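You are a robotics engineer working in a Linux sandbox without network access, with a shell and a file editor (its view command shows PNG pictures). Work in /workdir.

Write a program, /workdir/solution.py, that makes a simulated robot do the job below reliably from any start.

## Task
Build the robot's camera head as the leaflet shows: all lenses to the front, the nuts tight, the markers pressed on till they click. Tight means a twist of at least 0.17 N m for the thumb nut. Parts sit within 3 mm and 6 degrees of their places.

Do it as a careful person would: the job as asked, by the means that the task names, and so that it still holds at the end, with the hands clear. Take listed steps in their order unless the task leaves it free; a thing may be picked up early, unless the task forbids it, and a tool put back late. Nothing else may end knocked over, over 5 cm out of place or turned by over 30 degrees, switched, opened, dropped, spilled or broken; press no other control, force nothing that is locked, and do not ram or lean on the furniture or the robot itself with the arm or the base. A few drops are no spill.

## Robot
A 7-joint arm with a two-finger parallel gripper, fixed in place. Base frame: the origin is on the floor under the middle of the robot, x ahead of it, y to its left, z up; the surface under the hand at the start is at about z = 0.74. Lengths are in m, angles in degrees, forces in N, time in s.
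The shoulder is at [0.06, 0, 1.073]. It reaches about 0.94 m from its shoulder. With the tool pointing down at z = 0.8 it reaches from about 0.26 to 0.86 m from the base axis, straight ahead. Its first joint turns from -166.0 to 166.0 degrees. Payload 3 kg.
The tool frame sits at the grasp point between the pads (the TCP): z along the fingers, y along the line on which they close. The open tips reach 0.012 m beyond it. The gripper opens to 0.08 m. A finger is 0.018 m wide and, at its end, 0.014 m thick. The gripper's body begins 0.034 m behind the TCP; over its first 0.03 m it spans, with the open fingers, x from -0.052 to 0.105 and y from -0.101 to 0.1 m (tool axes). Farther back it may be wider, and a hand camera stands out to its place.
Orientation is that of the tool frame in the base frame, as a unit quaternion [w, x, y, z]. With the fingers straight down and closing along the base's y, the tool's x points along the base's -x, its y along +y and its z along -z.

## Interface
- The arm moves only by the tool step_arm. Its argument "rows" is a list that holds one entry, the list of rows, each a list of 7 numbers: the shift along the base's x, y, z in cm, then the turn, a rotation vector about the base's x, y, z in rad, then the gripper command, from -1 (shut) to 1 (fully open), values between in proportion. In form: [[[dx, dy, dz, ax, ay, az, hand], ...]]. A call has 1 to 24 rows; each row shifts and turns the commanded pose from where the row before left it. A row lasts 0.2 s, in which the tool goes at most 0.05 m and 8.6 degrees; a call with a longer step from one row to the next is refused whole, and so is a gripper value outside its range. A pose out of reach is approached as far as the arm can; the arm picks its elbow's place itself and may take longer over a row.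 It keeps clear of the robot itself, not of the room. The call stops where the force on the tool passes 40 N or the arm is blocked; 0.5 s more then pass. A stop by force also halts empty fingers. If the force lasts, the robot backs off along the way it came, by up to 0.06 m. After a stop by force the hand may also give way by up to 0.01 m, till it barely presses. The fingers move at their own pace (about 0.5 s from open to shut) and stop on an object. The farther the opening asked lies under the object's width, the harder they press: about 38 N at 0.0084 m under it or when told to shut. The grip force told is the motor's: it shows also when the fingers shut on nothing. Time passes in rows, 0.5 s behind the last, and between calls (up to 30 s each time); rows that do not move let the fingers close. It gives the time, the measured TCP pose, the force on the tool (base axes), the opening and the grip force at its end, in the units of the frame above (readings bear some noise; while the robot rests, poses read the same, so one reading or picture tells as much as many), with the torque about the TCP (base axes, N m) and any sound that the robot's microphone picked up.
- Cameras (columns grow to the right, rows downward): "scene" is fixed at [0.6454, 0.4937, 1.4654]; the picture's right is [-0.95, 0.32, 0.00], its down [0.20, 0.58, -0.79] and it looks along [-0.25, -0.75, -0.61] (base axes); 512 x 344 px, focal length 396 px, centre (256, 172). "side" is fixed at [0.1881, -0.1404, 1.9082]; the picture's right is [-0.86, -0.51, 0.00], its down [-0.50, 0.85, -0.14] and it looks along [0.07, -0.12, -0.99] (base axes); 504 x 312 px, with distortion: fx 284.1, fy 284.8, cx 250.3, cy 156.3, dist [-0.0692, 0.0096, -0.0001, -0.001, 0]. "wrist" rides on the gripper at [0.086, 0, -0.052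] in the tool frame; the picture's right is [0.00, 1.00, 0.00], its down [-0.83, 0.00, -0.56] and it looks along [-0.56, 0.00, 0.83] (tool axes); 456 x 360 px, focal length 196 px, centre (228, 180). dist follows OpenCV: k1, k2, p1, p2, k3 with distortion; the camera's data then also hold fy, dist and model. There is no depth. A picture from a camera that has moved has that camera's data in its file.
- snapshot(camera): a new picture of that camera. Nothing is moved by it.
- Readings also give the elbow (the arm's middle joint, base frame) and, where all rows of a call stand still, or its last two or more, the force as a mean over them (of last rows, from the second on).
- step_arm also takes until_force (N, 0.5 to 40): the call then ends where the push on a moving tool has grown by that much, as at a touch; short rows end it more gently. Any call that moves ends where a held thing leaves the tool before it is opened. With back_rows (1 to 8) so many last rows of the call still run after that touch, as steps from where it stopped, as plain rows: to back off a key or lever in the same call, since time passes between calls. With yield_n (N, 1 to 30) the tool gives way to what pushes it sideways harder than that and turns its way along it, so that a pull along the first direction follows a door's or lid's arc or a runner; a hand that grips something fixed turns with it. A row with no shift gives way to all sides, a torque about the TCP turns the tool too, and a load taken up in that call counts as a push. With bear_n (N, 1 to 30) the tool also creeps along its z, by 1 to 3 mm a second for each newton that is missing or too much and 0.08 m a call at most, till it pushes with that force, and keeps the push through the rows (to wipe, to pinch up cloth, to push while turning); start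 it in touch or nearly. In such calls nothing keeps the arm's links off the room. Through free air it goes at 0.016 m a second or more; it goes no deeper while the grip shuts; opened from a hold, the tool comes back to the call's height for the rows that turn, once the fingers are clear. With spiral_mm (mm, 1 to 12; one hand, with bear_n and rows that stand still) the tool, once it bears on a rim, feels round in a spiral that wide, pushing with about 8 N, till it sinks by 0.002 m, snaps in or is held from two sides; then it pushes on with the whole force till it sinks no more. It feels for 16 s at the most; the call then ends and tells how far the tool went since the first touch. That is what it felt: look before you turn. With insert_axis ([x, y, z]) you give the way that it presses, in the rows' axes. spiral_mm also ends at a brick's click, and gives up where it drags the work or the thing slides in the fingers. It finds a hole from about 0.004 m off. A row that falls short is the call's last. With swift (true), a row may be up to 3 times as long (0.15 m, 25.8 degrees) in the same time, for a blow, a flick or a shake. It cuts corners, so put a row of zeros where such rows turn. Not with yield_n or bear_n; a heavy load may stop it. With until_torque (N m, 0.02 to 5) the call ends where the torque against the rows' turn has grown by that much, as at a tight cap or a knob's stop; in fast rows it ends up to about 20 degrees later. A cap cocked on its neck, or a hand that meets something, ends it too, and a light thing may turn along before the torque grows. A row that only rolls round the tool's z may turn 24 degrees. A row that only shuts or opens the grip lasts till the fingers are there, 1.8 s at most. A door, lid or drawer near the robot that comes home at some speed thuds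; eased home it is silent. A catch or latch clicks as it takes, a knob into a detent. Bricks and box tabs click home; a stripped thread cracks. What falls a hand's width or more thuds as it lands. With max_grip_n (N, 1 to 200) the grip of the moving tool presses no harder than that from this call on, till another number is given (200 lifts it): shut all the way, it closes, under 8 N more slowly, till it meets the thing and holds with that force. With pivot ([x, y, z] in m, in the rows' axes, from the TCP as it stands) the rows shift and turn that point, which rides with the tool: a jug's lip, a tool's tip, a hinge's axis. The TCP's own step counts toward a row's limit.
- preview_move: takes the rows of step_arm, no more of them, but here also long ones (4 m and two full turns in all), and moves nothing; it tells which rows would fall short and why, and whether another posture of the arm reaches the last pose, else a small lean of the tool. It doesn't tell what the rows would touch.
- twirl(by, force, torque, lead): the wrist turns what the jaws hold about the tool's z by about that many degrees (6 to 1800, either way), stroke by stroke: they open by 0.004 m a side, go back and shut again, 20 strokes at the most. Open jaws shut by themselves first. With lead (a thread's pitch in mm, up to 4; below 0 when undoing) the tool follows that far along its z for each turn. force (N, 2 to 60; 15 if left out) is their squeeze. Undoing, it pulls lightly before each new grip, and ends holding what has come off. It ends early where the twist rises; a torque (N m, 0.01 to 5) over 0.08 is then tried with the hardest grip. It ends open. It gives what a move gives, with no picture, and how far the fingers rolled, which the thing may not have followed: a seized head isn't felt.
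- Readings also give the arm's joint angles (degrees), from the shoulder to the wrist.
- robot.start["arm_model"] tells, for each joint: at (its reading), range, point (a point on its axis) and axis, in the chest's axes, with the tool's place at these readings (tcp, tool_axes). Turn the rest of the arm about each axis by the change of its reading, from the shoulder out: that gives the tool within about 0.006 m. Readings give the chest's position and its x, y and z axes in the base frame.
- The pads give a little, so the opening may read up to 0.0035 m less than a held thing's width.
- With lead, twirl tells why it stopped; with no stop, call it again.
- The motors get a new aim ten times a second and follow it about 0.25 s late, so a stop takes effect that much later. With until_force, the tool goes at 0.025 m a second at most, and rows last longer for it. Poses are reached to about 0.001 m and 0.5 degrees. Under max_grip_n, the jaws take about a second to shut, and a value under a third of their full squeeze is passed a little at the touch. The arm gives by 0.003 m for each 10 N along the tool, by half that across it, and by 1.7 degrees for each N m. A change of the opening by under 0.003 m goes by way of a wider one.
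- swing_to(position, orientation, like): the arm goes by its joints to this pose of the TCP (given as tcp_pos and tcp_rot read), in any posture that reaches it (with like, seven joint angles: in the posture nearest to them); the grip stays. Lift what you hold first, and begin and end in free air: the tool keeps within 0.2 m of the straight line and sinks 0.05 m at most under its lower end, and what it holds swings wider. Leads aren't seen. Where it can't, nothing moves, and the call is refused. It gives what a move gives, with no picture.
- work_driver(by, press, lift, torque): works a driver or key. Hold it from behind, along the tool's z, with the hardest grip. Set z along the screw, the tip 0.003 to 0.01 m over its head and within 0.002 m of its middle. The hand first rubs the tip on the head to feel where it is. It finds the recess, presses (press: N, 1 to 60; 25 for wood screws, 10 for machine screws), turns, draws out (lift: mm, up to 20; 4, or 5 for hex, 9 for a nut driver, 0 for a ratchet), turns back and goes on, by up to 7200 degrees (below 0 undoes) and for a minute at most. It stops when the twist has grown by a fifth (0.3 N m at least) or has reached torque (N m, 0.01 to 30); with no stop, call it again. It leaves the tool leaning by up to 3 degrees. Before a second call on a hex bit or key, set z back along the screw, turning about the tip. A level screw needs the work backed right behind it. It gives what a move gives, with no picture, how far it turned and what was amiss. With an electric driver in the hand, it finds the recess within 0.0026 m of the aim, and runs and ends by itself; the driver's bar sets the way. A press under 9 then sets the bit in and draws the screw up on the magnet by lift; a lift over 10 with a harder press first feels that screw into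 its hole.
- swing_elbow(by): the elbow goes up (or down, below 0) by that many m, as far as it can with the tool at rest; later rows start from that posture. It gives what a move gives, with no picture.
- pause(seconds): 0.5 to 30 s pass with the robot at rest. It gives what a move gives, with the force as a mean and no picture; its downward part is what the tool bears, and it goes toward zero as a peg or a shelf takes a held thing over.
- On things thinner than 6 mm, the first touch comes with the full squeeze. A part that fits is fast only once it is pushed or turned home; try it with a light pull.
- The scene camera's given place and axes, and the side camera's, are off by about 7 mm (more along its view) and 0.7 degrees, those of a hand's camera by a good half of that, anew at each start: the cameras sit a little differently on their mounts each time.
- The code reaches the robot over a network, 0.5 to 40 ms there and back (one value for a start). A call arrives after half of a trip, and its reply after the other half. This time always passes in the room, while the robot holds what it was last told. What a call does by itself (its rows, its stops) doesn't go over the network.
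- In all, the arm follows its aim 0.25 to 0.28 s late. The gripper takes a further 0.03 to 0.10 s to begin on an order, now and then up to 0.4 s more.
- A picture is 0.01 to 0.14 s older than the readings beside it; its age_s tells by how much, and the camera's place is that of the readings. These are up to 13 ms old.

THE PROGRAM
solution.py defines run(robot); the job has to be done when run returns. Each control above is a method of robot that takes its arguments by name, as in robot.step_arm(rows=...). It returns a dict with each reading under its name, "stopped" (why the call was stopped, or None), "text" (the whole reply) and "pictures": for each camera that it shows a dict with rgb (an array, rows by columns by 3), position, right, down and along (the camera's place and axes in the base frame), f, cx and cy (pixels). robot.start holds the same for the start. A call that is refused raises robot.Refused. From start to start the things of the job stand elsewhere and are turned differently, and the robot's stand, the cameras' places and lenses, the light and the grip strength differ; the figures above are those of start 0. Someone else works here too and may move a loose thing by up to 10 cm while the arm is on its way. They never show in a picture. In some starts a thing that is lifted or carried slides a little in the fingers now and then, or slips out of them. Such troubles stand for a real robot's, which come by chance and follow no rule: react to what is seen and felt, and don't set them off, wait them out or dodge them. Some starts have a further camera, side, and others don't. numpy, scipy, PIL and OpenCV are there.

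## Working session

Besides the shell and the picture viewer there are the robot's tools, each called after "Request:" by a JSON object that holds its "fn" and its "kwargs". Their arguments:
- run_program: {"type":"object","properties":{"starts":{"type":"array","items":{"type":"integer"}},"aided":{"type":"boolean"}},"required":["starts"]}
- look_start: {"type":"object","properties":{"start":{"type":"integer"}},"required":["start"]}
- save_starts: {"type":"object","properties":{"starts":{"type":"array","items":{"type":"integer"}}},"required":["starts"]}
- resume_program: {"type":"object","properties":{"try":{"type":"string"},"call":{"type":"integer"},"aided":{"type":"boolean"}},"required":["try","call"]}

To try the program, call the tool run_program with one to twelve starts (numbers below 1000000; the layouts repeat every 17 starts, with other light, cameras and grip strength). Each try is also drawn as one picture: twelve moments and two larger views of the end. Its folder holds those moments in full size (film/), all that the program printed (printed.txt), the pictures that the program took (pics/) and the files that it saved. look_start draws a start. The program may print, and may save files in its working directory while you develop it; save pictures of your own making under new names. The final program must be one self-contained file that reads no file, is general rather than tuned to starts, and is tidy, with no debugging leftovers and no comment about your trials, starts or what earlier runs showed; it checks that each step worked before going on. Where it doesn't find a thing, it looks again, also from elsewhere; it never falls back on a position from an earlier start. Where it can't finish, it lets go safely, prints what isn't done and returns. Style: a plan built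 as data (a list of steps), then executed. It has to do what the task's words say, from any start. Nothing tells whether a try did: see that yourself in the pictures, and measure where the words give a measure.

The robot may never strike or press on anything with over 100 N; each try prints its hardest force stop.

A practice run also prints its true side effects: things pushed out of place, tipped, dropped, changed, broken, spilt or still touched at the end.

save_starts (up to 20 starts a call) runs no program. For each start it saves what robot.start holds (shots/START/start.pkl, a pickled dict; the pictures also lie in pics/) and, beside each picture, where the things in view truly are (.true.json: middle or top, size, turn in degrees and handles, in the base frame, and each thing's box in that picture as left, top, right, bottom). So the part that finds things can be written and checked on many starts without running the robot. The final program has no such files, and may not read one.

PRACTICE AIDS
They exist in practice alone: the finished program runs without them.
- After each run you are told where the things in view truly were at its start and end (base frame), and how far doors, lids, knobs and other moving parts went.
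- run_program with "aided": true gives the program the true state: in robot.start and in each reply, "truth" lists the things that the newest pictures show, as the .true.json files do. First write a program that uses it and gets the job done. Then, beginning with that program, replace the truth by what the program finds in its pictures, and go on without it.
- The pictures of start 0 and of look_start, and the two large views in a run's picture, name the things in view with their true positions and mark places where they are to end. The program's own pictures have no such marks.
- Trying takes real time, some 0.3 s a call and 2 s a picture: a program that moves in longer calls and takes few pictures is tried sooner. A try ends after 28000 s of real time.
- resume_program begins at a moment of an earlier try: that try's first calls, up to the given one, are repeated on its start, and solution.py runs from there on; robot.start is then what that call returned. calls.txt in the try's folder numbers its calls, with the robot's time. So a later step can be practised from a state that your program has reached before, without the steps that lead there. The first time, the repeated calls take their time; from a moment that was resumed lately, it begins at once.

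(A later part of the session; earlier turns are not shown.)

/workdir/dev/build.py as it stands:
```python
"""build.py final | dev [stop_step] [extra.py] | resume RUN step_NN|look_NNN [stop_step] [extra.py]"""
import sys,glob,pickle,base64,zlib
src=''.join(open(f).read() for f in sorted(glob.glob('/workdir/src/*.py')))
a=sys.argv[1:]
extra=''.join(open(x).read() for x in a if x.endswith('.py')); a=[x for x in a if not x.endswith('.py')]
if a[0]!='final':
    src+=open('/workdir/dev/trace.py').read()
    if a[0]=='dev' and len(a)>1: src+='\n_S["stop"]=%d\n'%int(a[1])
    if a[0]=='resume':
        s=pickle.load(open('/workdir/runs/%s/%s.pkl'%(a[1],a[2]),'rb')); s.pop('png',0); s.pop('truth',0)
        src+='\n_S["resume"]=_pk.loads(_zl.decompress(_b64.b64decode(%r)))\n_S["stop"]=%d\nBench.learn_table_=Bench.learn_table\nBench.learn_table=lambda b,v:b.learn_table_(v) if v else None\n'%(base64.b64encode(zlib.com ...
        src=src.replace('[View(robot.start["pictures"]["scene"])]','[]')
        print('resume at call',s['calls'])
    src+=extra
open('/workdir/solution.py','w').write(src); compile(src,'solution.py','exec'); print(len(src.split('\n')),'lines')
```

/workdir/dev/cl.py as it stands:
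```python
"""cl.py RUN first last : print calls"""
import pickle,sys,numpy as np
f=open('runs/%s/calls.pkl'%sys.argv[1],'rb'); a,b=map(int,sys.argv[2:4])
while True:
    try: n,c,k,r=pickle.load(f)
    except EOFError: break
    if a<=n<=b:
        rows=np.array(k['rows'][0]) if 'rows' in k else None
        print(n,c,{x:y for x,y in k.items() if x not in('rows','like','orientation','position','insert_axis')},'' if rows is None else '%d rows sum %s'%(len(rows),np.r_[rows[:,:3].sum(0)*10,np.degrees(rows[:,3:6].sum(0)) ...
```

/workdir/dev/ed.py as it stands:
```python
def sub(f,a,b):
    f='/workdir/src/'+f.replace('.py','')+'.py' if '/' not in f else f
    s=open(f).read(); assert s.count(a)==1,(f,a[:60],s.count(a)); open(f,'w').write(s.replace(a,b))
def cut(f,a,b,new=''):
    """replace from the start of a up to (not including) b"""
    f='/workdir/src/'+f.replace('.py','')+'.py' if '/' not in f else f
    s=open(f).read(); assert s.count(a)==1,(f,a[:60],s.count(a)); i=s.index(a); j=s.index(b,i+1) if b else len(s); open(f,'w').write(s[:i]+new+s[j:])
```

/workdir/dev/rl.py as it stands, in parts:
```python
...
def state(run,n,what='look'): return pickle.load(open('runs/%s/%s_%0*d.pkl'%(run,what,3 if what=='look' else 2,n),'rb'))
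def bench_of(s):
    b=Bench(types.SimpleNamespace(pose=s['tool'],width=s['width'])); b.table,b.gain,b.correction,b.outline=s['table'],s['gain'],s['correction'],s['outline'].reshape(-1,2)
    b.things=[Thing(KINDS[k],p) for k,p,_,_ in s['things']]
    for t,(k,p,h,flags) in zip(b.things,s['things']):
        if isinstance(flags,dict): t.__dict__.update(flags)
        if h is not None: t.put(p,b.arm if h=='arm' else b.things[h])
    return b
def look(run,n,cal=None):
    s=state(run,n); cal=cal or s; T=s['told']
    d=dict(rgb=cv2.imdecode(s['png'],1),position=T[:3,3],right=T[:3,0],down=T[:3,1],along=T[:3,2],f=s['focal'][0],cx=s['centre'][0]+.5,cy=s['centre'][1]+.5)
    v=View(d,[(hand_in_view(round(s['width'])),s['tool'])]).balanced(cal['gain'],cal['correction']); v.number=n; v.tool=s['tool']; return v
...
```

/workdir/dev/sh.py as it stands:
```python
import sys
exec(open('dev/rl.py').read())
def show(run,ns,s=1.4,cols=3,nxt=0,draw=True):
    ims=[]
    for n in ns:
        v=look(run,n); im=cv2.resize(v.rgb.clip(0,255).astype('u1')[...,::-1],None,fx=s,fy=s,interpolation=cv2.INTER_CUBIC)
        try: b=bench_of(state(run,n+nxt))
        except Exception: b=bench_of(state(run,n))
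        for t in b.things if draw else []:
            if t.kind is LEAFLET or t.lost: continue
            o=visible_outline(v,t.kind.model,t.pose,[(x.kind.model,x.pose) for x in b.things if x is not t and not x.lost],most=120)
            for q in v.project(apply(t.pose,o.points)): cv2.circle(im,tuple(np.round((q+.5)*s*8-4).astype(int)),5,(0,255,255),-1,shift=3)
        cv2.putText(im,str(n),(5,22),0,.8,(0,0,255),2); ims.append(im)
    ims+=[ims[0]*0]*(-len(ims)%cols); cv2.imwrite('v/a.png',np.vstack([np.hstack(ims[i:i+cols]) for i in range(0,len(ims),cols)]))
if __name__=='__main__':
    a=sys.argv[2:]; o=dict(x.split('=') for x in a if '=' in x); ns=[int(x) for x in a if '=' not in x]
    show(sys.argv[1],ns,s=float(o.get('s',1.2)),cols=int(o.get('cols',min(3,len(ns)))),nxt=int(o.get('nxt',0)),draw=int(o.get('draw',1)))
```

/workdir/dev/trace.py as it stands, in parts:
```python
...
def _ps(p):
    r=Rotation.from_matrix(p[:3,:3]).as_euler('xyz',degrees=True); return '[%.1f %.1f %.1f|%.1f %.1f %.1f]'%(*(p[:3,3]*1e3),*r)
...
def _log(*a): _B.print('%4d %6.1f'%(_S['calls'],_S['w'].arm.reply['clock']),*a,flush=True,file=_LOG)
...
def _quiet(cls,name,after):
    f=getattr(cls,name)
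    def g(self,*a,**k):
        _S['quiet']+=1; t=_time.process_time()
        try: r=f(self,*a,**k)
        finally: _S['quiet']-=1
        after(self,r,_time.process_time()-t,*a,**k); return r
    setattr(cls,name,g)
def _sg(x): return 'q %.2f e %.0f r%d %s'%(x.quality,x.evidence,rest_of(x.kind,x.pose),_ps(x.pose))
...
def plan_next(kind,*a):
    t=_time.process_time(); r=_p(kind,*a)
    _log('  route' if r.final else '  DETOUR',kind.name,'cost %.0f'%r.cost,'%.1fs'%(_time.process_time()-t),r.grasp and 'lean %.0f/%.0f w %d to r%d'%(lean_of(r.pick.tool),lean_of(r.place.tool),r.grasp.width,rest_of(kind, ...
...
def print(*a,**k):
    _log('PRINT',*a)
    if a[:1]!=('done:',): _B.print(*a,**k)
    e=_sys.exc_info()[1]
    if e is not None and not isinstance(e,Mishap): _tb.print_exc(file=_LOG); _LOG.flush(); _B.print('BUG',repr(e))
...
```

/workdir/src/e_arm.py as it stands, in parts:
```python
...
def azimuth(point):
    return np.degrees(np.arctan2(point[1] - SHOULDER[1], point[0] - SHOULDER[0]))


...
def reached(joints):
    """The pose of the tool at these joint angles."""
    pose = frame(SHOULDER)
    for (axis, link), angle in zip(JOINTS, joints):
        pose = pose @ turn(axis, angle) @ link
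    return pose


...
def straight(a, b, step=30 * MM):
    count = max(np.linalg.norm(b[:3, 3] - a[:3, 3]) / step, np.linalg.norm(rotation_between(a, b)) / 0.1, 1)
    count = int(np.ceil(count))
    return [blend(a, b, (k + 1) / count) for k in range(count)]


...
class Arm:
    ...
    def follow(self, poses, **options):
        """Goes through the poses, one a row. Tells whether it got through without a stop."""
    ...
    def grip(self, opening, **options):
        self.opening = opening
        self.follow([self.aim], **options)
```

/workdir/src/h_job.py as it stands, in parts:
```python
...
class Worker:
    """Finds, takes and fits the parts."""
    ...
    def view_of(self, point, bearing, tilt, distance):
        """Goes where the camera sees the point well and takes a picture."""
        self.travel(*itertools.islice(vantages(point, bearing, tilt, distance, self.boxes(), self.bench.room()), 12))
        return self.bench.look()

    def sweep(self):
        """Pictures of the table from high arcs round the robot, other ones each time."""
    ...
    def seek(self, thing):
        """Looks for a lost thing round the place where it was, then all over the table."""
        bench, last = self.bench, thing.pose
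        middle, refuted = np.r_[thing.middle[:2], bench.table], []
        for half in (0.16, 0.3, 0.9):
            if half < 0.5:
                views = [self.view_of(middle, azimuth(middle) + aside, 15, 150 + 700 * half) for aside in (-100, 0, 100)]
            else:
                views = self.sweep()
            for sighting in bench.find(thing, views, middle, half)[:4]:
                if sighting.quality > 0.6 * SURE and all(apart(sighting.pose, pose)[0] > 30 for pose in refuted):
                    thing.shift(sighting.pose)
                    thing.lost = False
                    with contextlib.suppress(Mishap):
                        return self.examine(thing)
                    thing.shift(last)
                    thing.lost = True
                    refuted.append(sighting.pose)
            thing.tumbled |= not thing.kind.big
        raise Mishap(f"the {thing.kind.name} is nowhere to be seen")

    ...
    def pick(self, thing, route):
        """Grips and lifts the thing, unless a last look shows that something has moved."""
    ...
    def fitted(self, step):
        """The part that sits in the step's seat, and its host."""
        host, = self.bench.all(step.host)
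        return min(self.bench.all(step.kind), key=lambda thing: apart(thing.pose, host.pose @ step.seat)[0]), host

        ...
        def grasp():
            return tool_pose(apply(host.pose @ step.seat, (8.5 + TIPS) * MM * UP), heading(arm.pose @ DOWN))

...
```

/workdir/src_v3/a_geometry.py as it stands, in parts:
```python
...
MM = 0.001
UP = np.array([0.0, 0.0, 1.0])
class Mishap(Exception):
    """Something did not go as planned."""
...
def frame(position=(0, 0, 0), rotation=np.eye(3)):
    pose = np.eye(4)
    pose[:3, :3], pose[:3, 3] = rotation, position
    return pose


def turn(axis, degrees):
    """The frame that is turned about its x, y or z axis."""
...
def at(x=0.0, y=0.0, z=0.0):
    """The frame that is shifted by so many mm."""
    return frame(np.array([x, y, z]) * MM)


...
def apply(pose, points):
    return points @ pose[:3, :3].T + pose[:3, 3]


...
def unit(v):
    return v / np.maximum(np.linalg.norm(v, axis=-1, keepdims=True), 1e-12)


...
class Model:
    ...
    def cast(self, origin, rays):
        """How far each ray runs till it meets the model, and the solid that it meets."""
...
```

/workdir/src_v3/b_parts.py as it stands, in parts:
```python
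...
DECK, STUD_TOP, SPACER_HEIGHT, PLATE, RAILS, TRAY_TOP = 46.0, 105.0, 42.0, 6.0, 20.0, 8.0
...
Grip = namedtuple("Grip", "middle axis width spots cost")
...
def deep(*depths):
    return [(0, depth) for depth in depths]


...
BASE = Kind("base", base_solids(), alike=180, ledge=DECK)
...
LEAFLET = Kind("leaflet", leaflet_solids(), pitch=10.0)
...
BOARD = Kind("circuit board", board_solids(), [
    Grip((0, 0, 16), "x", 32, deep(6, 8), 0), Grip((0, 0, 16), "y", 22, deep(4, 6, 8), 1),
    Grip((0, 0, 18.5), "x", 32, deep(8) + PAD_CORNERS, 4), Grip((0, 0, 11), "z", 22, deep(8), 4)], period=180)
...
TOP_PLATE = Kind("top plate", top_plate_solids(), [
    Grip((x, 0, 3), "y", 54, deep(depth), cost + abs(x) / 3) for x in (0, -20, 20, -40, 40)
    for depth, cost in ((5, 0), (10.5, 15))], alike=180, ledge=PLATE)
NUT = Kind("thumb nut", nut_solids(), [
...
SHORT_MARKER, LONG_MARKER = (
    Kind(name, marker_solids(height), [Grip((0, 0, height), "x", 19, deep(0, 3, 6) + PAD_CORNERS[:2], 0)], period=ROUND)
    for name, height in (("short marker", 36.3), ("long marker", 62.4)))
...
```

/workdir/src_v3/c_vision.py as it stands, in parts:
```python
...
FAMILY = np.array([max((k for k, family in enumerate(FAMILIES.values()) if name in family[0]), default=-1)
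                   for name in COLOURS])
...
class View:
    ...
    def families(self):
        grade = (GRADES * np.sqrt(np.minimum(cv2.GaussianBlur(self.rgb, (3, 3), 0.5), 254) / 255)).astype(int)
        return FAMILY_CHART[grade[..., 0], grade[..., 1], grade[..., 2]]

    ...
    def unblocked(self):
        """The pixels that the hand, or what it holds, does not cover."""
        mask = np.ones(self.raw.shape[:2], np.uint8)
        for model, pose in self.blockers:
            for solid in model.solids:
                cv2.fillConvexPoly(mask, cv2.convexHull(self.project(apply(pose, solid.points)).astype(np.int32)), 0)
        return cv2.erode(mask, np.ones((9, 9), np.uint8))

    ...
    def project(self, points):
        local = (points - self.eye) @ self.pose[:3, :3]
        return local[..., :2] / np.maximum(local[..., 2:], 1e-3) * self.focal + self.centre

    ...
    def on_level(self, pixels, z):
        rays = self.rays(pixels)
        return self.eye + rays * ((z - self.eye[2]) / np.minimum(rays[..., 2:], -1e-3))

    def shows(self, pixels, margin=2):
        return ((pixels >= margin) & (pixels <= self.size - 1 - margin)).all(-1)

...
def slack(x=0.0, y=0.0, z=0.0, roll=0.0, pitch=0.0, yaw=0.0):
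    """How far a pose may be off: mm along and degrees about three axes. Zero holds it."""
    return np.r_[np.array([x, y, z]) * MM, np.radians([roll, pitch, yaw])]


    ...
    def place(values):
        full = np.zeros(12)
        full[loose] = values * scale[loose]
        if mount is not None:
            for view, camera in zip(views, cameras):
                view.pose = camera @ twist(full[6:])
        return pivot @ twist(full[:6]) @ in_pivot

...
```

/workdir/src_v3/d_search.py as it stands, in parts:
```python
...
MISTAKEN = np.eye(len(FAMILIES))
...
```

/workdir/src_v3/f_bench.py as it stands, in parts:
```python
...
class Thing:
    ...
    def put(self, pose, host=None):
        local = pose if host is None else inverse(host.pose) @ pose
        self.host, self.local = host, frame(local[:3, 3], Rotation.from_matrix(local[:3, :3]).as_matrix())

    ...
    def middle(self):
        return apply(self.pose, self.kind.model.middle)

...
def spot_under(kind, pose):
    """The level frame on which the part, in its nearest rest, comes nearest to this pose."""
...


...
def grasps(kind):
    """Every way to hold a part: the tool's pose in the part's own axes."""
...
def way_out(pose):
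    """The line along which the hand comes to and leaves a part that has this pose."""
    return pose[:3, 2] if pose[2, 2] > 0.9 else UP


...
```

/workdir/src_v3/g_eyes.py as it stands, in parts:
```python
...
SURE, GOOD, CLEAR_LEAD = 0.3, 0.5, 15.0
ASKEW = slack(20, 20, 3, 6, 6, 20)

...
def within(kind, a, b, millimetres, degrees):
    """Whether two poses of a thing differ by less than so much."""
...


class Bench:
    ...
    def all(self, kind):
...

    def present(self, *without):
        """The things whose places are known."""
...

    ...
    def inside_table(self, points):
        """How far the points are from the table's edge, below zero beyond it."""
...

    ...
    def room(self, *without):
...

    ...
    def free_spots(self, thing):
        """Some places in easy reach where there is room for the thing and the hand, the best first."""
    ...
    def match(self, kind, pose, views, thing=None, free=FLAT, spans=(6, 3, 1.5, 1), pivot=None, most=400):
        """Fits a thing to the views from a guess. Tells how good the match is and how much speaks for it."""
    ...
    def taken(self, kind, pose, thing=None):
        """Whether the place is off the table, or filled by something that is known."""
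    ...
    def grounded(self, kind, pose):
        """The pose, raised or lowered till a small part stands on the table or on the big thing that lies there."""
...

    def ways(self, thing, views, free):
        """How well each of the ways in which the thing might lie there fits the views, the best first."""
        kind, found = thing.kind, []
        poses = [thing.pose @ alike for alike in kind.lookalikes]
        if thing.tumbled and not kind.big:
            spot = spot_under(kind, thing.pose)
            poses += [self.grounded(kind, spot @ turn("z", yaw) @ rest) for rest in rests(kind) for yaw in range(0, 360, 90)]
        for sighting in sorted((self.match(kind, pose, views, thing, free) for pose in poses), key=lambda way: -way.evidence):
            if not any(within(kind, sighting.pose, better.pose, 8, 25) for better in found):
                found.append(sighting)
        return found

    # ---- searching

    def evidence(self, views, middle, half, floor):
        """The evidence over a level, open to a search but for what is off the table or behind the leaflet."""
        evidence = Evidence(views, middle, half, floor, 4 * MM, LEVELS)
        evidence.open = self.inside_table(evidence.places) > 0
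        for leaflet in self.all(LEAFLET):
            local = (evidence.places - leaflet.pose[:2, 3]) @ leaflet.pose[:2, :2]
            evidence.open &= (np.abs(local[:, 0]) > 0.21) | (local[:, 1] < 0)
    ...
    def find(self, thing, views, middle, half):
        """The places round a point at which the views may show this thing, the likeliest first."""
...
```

```bash
cd /workdir && python - <<'E'
exec(open('dev/ed.py').read())
s=open('src/d_search.py').read().rstrip('\n')
s+='''


# ---------------------------------------------------------------- searching for a part that may lean at any angle

@functools.cache
def aspects(model):
    """Many directions of sight, and for each some points of the model that show, their families and its apparent size."""
    random = np.random.default_rng(0)
    directions, rows = unit(random.normal(size=(200, 3))), []
    for direction in directions:
        across = np.linalg.svd([direction])[2][1:]
        rays = unit(random.uniform(-model.radius, model.radius, (1500, 2)) @ across - direction)
        reach, solid = model.cast(model.middle + direction, rays)
        hits = np.flatnonzero(np.isfinite(reach))
        some = np.resize(hits, 64)
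        rows.append((direction + reach[some, None] * rays[some], FAMILY[model.paints[solid[some]]], len(hits)))
    return directions, *map(np.array, zip(*rows))


class Surprise:
    """For every other pixel of a view, how much better each family explains it than the known things do."""

    def __init__(self, view, things, on_table):
        pixels = np.stack(np.meshgrid(*(np.arange(0, size, 2) for size in view.size)), -1).reshape(-1, 2)
        self.view = view
        self.reach, paint, owner = view.cast(things, pixels)
        shares = view.families[::2, ::2].reshape(len(pixels), -1) / 255 @ MISTAKEN
        printed = np.array([model is LEAFLET.model for model, _ in things] + [False])[owner]
        unknown = (FAMILY[paint] < 0) | printed | (owner < 0) & ~on_table(view, pixels)
        known = np.where(unknown, shares.max(1), shares[np.arange(len(pixels)), FAMILY[paint]])
        self.gains = np.log((0.1 + np.c_[shares, known]) / (0.1 + known[:, None])) * view.unblocked[::2, ::2].reshape(-1, 1)

    def explained(self, model, places, turns):
        """How much of it the model explains with its middle at each of the places, turned so."""
        view, (directions, points, families, sizes) = self.view, aspects(model)
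        sights = view.eye - places
        aspect = ((sights[:, None] @ turns)[:, 0] @ directions.T).argmax(1)
        points = places[:, None] + points[aspect] @ turns.transpose(0, 2, 1)
        pixels = view.project(points)
        cells = (view.shows(pixels)[..., None] * pixels / 2).round().astype(int) @ [1, (view.size[0] + 1) // 2]
        shown = (cells > 0) & (np.linalg.norm(points - view.eye, axis=-1) < self.reach[cells] + 3 * MM)
        return (shown * self.gains[cells, families[aspect]]).mean(1) * sizes[aspect]


def rummage(model, surprises, middle, half, floor):
    """Lets many random poses round a point creep to where they explain the views best. Returns the best of them."""
    random = np.random.default_rng()
    hull = model.corners[ConvexHull(model.corners).vertices] - model.middle

    def rated(places, turns):
        places[:, 2] = np.maximum(places[:, 2], floor - (turns[:, 2] @ hull.T).min(1))
        return sum(surprise.explained(model, places, turns) for surprise in surprises), places, turns

    def random_turns(count, radians):
        return Rotation.from_rotvec(random.normal(0, radians, (count, 3))).as_matrix()

    places = random.uniform([*middle[:2] - half, floor - 0.02], [*middle[:2] + half, floor + 0.12], (12000, 3))
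    scores, places, turns = rated(places, random_turns(len(places), 3))
    for count, step in zip(np.geomspace(400, 16, 36).astype(int), np.geomspace(1, 0.04, 36)):
        best = np.argsort(-scores)[:count]
        brood = np.repeat(best, 6)
        spread = random.normal(0, 0.3 * step * model.radius, (len(brood), 3))
        offspring = rated(places[brood] + spread, random_turns(len(brood), 0.7 * step) @ turns[brood])
        family = np.c_[best, len(scores) + np.arange(len(brood)).reshape(-1, 6)]
        scores, places, turns = map(np.concatenate, zip((scores, places, turns), offspring))
        heirs = family[np.arange(count), scores[family].argmax(1)]
        scores, places, turns = scores[heirs], places[heirs], turns[heirs]
    return [frame(places[k] - turns[k] @ model.middle, turns[k]) for k in np.argsort(-scores)]
'''
open('src/d_search.py','w').write(s)
sub('g_eyes','''    def ways(self, thing, views, free):''','''    def strays(self, thing, views, middle, half):
        """Some poses round a point, at any height and angle, in which the thing explains what nothing else does."""
        def on_table(view, pixels):
            return self.inside_table(view.on_level(pixels, self.table)) > 0.01

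        others, found = [(other.kind.model, other.pose) for other in self.present(thing)], []
        for pose in rummage(thing.kind.model, [Surprise(view, others, on_table) for view in views], middle, half, self.table):
            if not any(within(thing.kind, pose, better, 5, 15) for better in found):
                found.append(pose)
        return found[:6]

    def ways(self, thing, views, free):''')
E
cat > dev/t34.py <<'E'
exec(open('dev/rl.py').read())
def ps(p):
    r=Rotation.from_matrix(p[:3,:3]).as_euler('xyz',degrees=True); return '[%.1f %.1f %.1f|%.0f %.0f %.0f]'%(*(p[:3,3]*1e3),*r)
def test(run,ns,kind,half,mid=None,n=3):
    s=state(run,ns[-1]); b=bench_of(s); vs=[look(run,n) for n in ns]
    t=[t for t in b.all(kind) if t.tumbled or t.lost][0]
    for rep in range(2):
        t0=time.time(); P=b.strays(t,vs,t.middle if mid is None else mid,half); dt=time.time()-t0
        M=[b.match(kind,p,vs,t,slack(10,10,10,10,10,10)) for p in P]
        print(run,ns,'%.1fs'%dt,len(P))
        for k in np.argsort([-m.evidence for m in M])[:n]: m=M[k]; print('   #%d'%k,ps(P[k]),'-> q %.2f e %.0f'%(m.quality,m.evidence),ps(m.pose),'mid',(apply(m.pose,kind.model.middle)*1e3).round())
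if __name__=='__main__':
    test('026_start15',[39,40,41],BOARD,.16); test('026_start15',[42],BOARD,.04);test('026_start15',[42,43,44],BOARD,.04); test('027_start4',[95,96,97],SHORT_MARKER,.16)
E
python dev/t34.py; sed -n 186,200p runs/023_start16/log.txt | cut -c1-200
```

```text
026_start15 [39, 40, 41] 2.4s 6
   #0 [551.9 64.9 771.0|-152 24 109] -> q 0.63 e 123 [554.2 63.9 772.3|-169 29 96] mid [553.  58. 763.]
   #4 [559.0 43.5 780.5|177 -42 -100] -> q 0.28 e -4 [562.4 48.5 772.9|-179 -44 -103] mid [561.  41. 765.]
   #2 [540.4 63.9 779.0|-146 23 109] -> q 0.28 e -27 [546.0 66.1 773.8|-143 20 106] mid [541.  61. 766.]
026_start15 [39, 40, 41] 2.3s 6
   #4 [550.8 65.6 769.7|13 22 100] -> q 0.62 e 158 [553.9 62.4 769.6|11 29 96] mid [555.  68. 779.]
   #0 [548.4 70.1 774.7|171 21 99] -> q 0.63 e 123 [554.3 63.9 772.3|-169 29 96] mid [553.  58. 763.]
   #2 [554.0 57.9 779.1|-169 -33 -83] -> q 0.63 e 122 [554.3 63.9 772.3|169 -29 -84] mid [553.  58. 763.]
026_start15 [42] 0.6s 6
   #1 [557.9 63.0 765.0|3 -25 -79] -> q 0.74 e 213 [553.6 63.3 769.8|-10 -29 -84] mid [555.  69. 779.]
   #5 [565.3 62.1 747.7|-10 -5 -72] -> q 0.69 e 183 [554.0 63.0 769.3|-10 -29 -83] mid [555.  68. 779.]
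   #0 [550.3 66.8 776.0|-178 -35 -92] -> q 0.61 e 121 [553.9 64.7 772.5|170 -29 -84] mid [553.  59. 763.]
026_start15 [42] 0.7s 6
   #0 [552.5 63.7 769.9|8 31 95] -> q 0.74 e 213 [553.6 63.3 769.8|10 29 96] mid [555.  69. 779.]
   #4 [547.2 65.2 780.1|179 -33 -88] -> q 0.61 e 121 [553.9 64.7 772.5|170 -29 -84] mid [552.  59. 763.]
   #2 [551.9 66.4 774.1|-180 -34 -90] -> q 0.61 e 121 [553.9 64.7 772.4|170 -29 -84] mid [553.  59. 763.]
026_start15 [42, 43, 44] 2.0s 3
   #0 [553.8 62.8 768.7|-8 -29 -84] -> q 0.63 e 383 [553.9 63.0 769.3|-10 -29 -84] mid [555.  68. 779.]
   #1 [556.0 65.0 769.5|175 -27 -81] -> q 0.49 e 215 [554.3 64.4 771.9|170 -29 -84] mid [553.  59. 762.]
   #2 [554.9 70.1 767.7|176 -24 -80] -> q 0.49 e 213 [554.3 64.5 771.9|170 -29 -84] mid [553.  59. 762.]
026_start15 [42, 43, 44] 2.3s 2
   #0 [554.4 62.0 769.1|-5 -30 -85] -> q 0.63 e 381 [553.9 63.0 769.3|-10 -29 -84] mid [555.  68. 779.]
   #1 [554.2 64.7 770.2|172 -28 -83] -> q 0.49 e 214 [554.3 64.4 771.9|170 -29 -84] mid [553.  59. 762.]
027_start4 [95, 96, 97] 2.8s 6
   #0 [557.5 -147.9 743.9|25 -3 65] -> q 0.41 e 8 [559.2 -148.8 743.4|26 -3 66] mid [ 568. -154.  764.]
   #1 [559.1 -145.9 746.8|39 -49 69] -> q 0.39 e 1 [558.1 -145.7 746.3|61 -53 62] mid [ 572. -163.  753.]
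   #5 [561.2 -149.2 743.5|-18 -5 122] -> q 0.35 e -4 [561.9 -149.8 743.7|-16 -5 122] mid [ 558. -155.  766.]
027_start4 [95, 96, 97] 2.1s 6
   #0 [572.8 -156.7 749.0|-87 5 58] -> q 0.68 e 78 [572.0 -157.1 747.1|-87 5 59] mid [ 552. -145.  748.]
   #1 [571.0 -155.3 763.5|-169 68 -19] -> q 0.67 e 76 [572.2 -157.1 747.7|-70 85 79] mid [ 553. -145.  748.]
   #5 [557.0 -148.6 744.3|-17 -26 176] -> q 0.41 e 7 [558.9 -148.4 743.6|-12 -26 176] mid [ 568. -154.  764.]
 295  473.2   match top plate [86] q 0.65 e 184 d [0.1 0.0 0.2|0.1 -0.3 0.0]
 296  474.7   picked top plate w 53.5 local [0.0 -0.2 13.5|179.9 0.2 180.0] bias [-0.1 -0.0 -0.2|-0.1 0.3 -0.0]
 298  477.9   TRUTH top plate [0.679, 0.029, 0.803] yaw -92.0 tilt 25 off 80
 299  477.9   HOLD CHANGED [87] 1.2s [-0.4 -0.7 15.9|179.7 1.1 -179.8]
 300  477.9   CALL step_arm {'until_force': 8} | stopped in row 1: the held thing left the tool F [0.3, -1.3, -0.3] T [0.01, 0.0, -0.01] z 882.9 w 0.0
 300  479.8 MISHAP the fingers have shut on nothing
 300  479.8 PRINT setback at top plate: the fingers have shut on nothing
 302  483.3   TRUTH top plate [0.684, 0.029, 0.758] yaw -91.0 tilt 13 off 33
 307  489.7 PRINT setback at top plate: max() iterable argument is empty
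Traceback (most recent call last):
  File "solution.py", line 1972, in run
    worker.recover()
    ~~~~~~~~~~~~~~^^
  File "solution.py", line 1925, in recover
    self.seek(thing)
```

```bash
cd /workdir && ls runs/023_start16/look_* | tail -3; python dev/sh.py 023_start16 87 88 89 90 cols=2 draw=0 s=1.4; cat > /tmp/t.py <<'E'
exec(open('dev/t34.py').read().split("if __name__")[0])
test('023_start16',[88,89,90],TOP_PLATE,.16); test('023_start16',[88,89,90],TOP_PLATE,.04);test('023_start16',[88],TOP_PLATE,.04)
E
python /tmp/t.py
```

```text
runs/023_start16/look_100.pkl
runs/023_start16/look_101.pkl
runs/023_start16/look_102.pkl
023_start16 [88, 89, 90] 2.3s 6
   #3 [674.8 31.6 754.8|-4 -5 -95] -> q 0.78 e 572 [681.5 28.9 750.8|-13 -0 -91] mid [683.  29. 759.]
   #2 [679.6 27.9 756.1|-14 -1 -92] -> q 0.78 e 572 [681.5 28.9 750.8|-13 -0 -91] mid [683.  29. 759.]
   #5 [675.7 30.7 763.5|6 -6 -96] -> q 0.78 e 572 [681.5 28.9 750.8|-13 -0 -91] mid [683.  29. 759.]
023_start16 [88, 89, 90] 1.8s 6
   #2 [683.0 18.9 750.1|-0 5 -86] -> q 0.78 e 572 [681.5 28.9 750.8|-13 -0 -91] mid [683.  29. 759.]
   #4 [674.6 35.0 757.9|-3 -3 -94] -> q 0.78 e 572 [681.5 28.9 750.8|-13 -0 -91] mid [683.  29. 759.]
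   #0 [684.0 30.5 747.8|0 2 -90] -> q 0.78 e 572 [681.5 28.9 750.8|-13 -0 -91] mid [683.  29. 759.]
023_start16 [88, 89, 90] 1.7s 6
   #5 [673.1 28.9 753.8|-4 -4 -94] -> q 0.78 e 572 [681.5 28.9 750.8|-13 -0 -91] mid [683.  29. 759.]
   #2 [678.2 26.9 755.4|-13 -2 -94] -> q 0.78 e 572 [681.5 28.9 750.8|-13 -0 -91] mid [683.  29. 759.]
   #0 [681.9 31.4 750.4|-9 -2 -91] -> q 0.78 e 572 [681.5 28.9 750.8|-13 -0 -91] mid [683.  29. 759.]
023_start16 [88, 89, 90] 1.8s 6
   #3 [682.8 31.6 752.6|-4 -4 -91] -> q 0.78 e 572 [681.5 28.9 750.8|-13 -0 -91] mid [683.  29. 759.]
   #2 [678.4 27.2 752.9|-12 -2 -93] -> q 0.78 e 572 [681.5 28.9 750.8|-13 -0 -91] mid [683.  29. 759.]
   #0 [681.7 27.8 748.2|-7 1 -91] -> q 0.78 e 572 [681.5 28.9 750.8|-13 -0 -91] mid [683.  29. 759.]
023_start16 [88] 0.6s 6
   #0 [681.1 30.1 753.8|-16 0 -92] -> q 0.83 e 214 [681.8 29.0 750.7|-13 -0 -91] mid [684.  29. 758.]
   #1 [680.9 32.1 765.2|-15 4 -91] -> q 0.83 e 214 [681.8 29.0 750.7|-13 -0 -91] mid [684.  29. 759.]
   #5 [681.7 47.2 760.7|-17 -1 -91] -> q 0.45 e 72 [680.7 39.1 760.1|-17 -2 -91] mid [683.  39. 768.]
023_start16 [88] 0.4s 6
   #0 [681.1 30.4 757.3|-11 3 -91] -> q 0.83 e 214 [681.8 29.0 750.7|-13 -0 -91] mid [684.  29. 758.]
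   #1 [685.2 29.7 750.3|8 0 -89] -> q 0.83 e 214 [681.9 29.0 750.6|-13 -0 -91] mid [684.  29. 758.]
   #3 [681.0 45.5 760.4|-21 2 -89] -> q 0.44 e 66 [680.6 39.8 761.0|-18 -2 -91] mid [683.  40. 769.]
```

View /workdir/v/a.png

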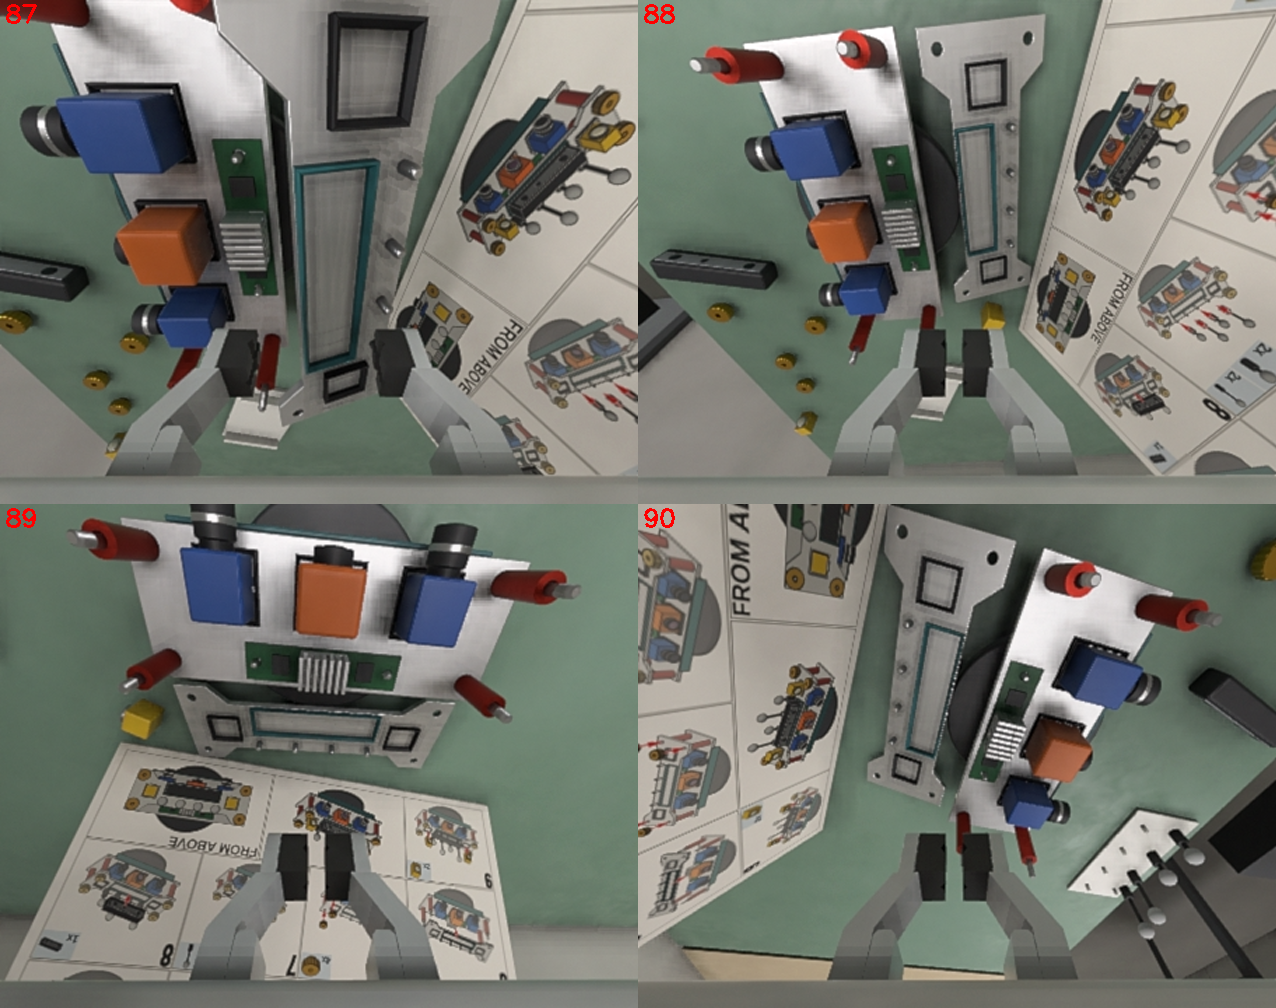

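```bash
cd /workdir && python - <<'E'
exec(open('dev/ed.py').read())
sub('d_search','''    random = np.random.default_rng()
    hull''','''    hull''')
sub('d_search','''    random = np.random.default_rng(0)
    directions, rows''','''    directions, rows''')
s=open('src/d_search.py').read(); i=s.index('def aspects'); s=s[:i]+s[i:].replace('random.normal','DICE.normal').replace('random.uniform','DICE.uniform')
s=s.replace('''may lean at any angle

''','''may lean at any angle

DICE = np.random.default_rng(0)


''')
open('src/d_search.py','w').write(s)
cut('g_eyes','    def strays(self','    # ---- searching','''    def strays(self, thing, views, middle, half):
        """Sightings round a point, at any height and angle, in which the thing explains what nothing else does."""
        def on_table(view, pixels):
            return self.inside_table(view.on_level(pixels, self.table)) > 0.01

        kind, others, poses = thing.kind, [(other.kind.model, other.pose) for other in self.present(thing)], []
        for pose in rummage(kind.model, [Surprise(view, others, on_table) for view in views], middle, half, self.table):
            if not any(within(kind, pose, better, 5, 15) for better in poses):
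                poses.append(pose)
        found = [self.match(kind, pose, views, thing, ADRIFT) for pose in poses[:6]]
        return [sighting for sighting in found if not self.taken(kind, sighting.pose, thing)]

    def ways(self, thing, views, free):
        """How well each of the ways in which the thing might lie there fits the views, the best first."""
        kind, sightings, found = thing.kind, [], []
        poses = [thing.pose @ alike for alike in kind.lookalikes]
        if thing.tumbled:
            spot = spot_under(kind, thing.pose)
            poses += [self.grounded(kind, spot @ turn("z", yaw) @ rest)
                      for rest in rests(kind) for yaw in range(0, 360, 90) if not kind.big]
            sightings = self.strays(thing, views, thing.middle, 0.04) if len(views) > 1 else []
        sightings += [self.match(kind, pose, views, thing, free) for pose in poses]
        for sighting in sorted(sightings, key=lambda way: -way.evidence):
            if not any(within(kind, sighting.pose, better.pose, 8, 25) for better in found):
                found.append(sighting)
        return found

''')
sub('g_eyes','ASKEW = slack(20, 20, 3, 6, 6, 20)','ASKEW, ADRIFT = slack(20, 20, 3, 6, 6, 20), slack(10, 10, 10, 10, 10, 10)')
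sub('h_job','''            if half < 0.5:
                views = [self.view_of(middle, azimuth(middle) + aside, 15, 150 + 700 * half) for aside in (-100, 0, 100)]
            else:
                views = self.sweep()
            for sighting in bench.find(thing, views, middle, half)[:4]:
''','''            if half < 0.5:
                views = [self.view_of(middle, azimuth(middle) + aside, 15, 150 + 700 * half) for aside in (-100, 0, 100)]
                found = bench.strays(thing, views, middle, half) if thing.tumbled else []
            else:
                views, found = self.sweep(), []
            for sighting in sorted(found + bench.find(thing, views, middle, half), key=lambda way: -way.quality)[:4]:
''')
sub('f_bench','''    return pose[:3, 2] if pose[2, 2] > 0.9 else UP''','''    axis = pose[:3, np.abs(pose[2, :3]).argmax()]
    return axis * np.sign(axis[2]) if abs(axis[2]) > 0.9 else UP''')
sub('b_parts','''    for depth, cost in ((5, 0), (10.5, 15))], alike=180, ledge=PLATE)''','''    for depth, cost in ((5, 0), (10.5, 15))] + [Grip((0, 18, 13), "x", 42, deep(8), 40)], alike=180, ledge=PLATE)''')
sub('dev/trace.py','''_quiet(Bench,'notice\'''','''_quiet(Bench,'strays',lambda b,r,t,thing,views,m,half:half>.05 and _log('  STRAYS',thing.kind.name,[v.number for v in views],half,'%.1fs'%t,[_sg(x) for x in sorted(r,key=lambda x:-x.quality)[:2]]))
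_quiet(Bench,'notice\'''')
E
cat > /tmp/t.py <<'E'
exec(open('dev/rl.py').read())
def ps(p):
    r=Rotation.from_matrix(p[:3,:3]).as_euler('xyz',degrees=True); return '[%.1f %.1f %.1f|%.0f %.0f %.0f]'%(*(p[:3,3]*1e3),*r)
for run,ns,kind,host,seat in (('023_start16',[88,89,90],TOP_PLATE,BASE,at(z=88)),('026_start15',[42,43,44],BOARD,BASE,at(0,28,DECK))):
    b=bench_of(state(run,ns[-1])); vs=[look(run,n) for n in ns]; t=[t for t in b.all(kind) if t.tumbled or t.lost][0]
    t.put(max(b.strays(t,vs,t.middle,.1),key=lambda s:s.evidence).pose); t.lost=False; print(ps(t.pose),len(grasps(kind)))
    t0=time.time(); r=plan_next(kind,t.pose,b.all(host)[0].pose@seat,b.room(t),b.free_spots(t)); print(r.cost,r.final,r.grasp and (r.grasp.width,ps(r.pick.tool),ps(r.place.tool)),time.time()-t0)
E
python /tmp/t.py; grep -A6 "picked top" runs/026_start9/log.txt | head -3; python dev/cl.py 026_start9 225 238 | cut -c1-200
```

```text
[681.5 28.9 750.8|-13 -0 -91] 362
93.50707842189664 False (42, '[703.0 28.5 767.3|-168 -7 179]', '[608.8 413.5 761.4|-180 6 -143]') 5.139375925064087
[553.9 63.0 769.3|-10 -29 -84] 214
26.933060153704158 False (22, '[556.4 72.2 786.8|171 -17 -86]', '[547.9 366.8 760.4|180 12 -23]') 1.150575876235962
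 234  454.7   picked top plate w 53.9 local [0.2 0.0 9.8|-179.9 -0.0 -180.0]
 237  460.8   hold [58] 0.1s [0.2 0.0 9.8|-179.9 -0.0 -180.0]
 237  460.8   match base [58] q 0.78 e 49 d [-0.2 -0.3 0.0|0.0 0.0 -0.2]
225 swing_to {}  | t 441.8 [459.0, 554.8, 889.9] J [54, 35, 0, 95, 0, 50, -30] -29.9 F [0.2, -0.1, -0.1] Tz 0.02 w 20.5 
227 swing_to {}  | t 445.3 [457.2, 538.4, 873.7] J [54, 34, 0, 99, 0, 46, 60] 59.7 F [1.2, -0.4, -0.4] Tz 0.0 w 20.5 
228 step_arm {'until_force': 8} 3 rows sum [0.0, 0.0, -70.3, 0.0, 0.0, 0.1] | t 449.5 [456.6, 539.2, 802.8] J [54, 42, 0, 98, 0, 40, 60] 59.9 F [-0.1, 0.2, 1.1] Tz 0.01 w 67.7 
230 step_arm {'until_force': 8} 1 rows sum [0.6, -0.9, -9.4, 0.0, 0.0, -0.0] | t 450.5 [457.6, 536.8, 793.6] J [53, 43, 0, 98, 0, 39, 60] 59.7 F [0.3, -0.4, 0.3] Tz -0.01 w 67.7 
231 step_arm {'until_force': 8} 1 rows sum [-0.4, 1.5, -25.2, 0.0, 0.0, -0.0] | t 452.1 [457.7, 539.8, 770.3] J [53, 46, 0, 97, 0, 37, 60] 59.8 F [-0.4, 0.1, 0.1] Tz 0.01 w 67.7 
232 step_arm {} 1 rows sum [0.0, 0.0, 0.0, 0.0, 0.0, 0.0] | t 453.2 [457.6, 539.7, 770.2] J [54, 46, 0, 97, 0, 37, 60] 59.9 F [-0.6, 0.3, 0.0] Tz 0.0 w 53.9 
234 step_arm {} 4 rows sum [0.0, 0.0, 35.0, 0.0, 0.0, 0.0] | t 454.7 [457.2, 539.8, 803.9] J [54, 42, 0, 98, 0, 40, 60] 59.9 F [-0.5, 0.2, -1.5] Tz 0.01 w 53.9 
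235 step_arm {} 5 rows sum [-0.0, -0.0, 69.6, -0.0, 0.0, 0.0] | t 456.4 [457.4, 538.8, 873.0] J [53, 35, 0, 99, 0, 46, 60] 59.9 F [-0.4, -0.3, -2.8] Tz 0.0 w 53.9 
236 swing_to {}  | t 460.8 [92.8, 478.4, 878.6] J [80, 8, 6, 142, -2, 30, -94] -93.9 F [-0.1, -1.1, -2.3] Tz 0.0 w 53.9 
238 step_arm {} 3 rows sum [-1.6, 70.2, 0.6, -0.1, 0.0, -0.1] | t 462.1 [89.6, 548.2, 878.9] J [83, 17, 4, 128, -2, 35, -93] -92.9 F [0.2, 0.6, -1.0] Tz 0.03 w 53.9 
```

```bash
cd /workdir && cat > dev/x4.py <<'E'

# stress: let things fall on the way; no tightening
_R=np.random.default_rng(int(_time.time()*1000)%2**31); _D={'n':Counter()}
_P={'circuit board':1.,'top plate':1.,'depth sensor':.5}; _PDEF=.2
_cross=Worker.cross
def _c(w,path,boxes,room):
    t=w.held
    if t and not t.tumbled and _R.random()<_P.get(t.kind.name,_PDEF) and not _D.get(id(t)):
        _D[id(t)]=1; arm=w.arm; arm.aim=arm.pose
        rise=straight(arm.pose,reached(path[0]),15*MM); way=[p for a,b in itertools.pairwise([rise[-1],*map(reached,path[::4])]) for p in straight(a,b,45*MM)]
        k=_R.integers(len(rise)) if _R.random()<.3 else len(rise)+_R.integers(max(1,len(way)))
        P=rise+way; arm.follow(P[:k]) if k else None
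        arm.opening=arm.width+8; arm.follow(P[k:k+2] or [arm.aim]); _log('DEVDROP',t.kind.name,_ps(t.pose),'row',k,'of',len(rise),len(P))
        arm.follow([arm.aim]*2); arm.grip(0); raise Mishap('dev: still held')
    _D[id(t)]=1
    _cross(w,path,boxes,room)
Worker.cross=_c
def _t(w,step): w.fitted(step)[0].steps.append(step.name)
Worker.tighten=_t
E
python dev/build.py dev 99 dev/x4.py
```

```text
2340 lines
```

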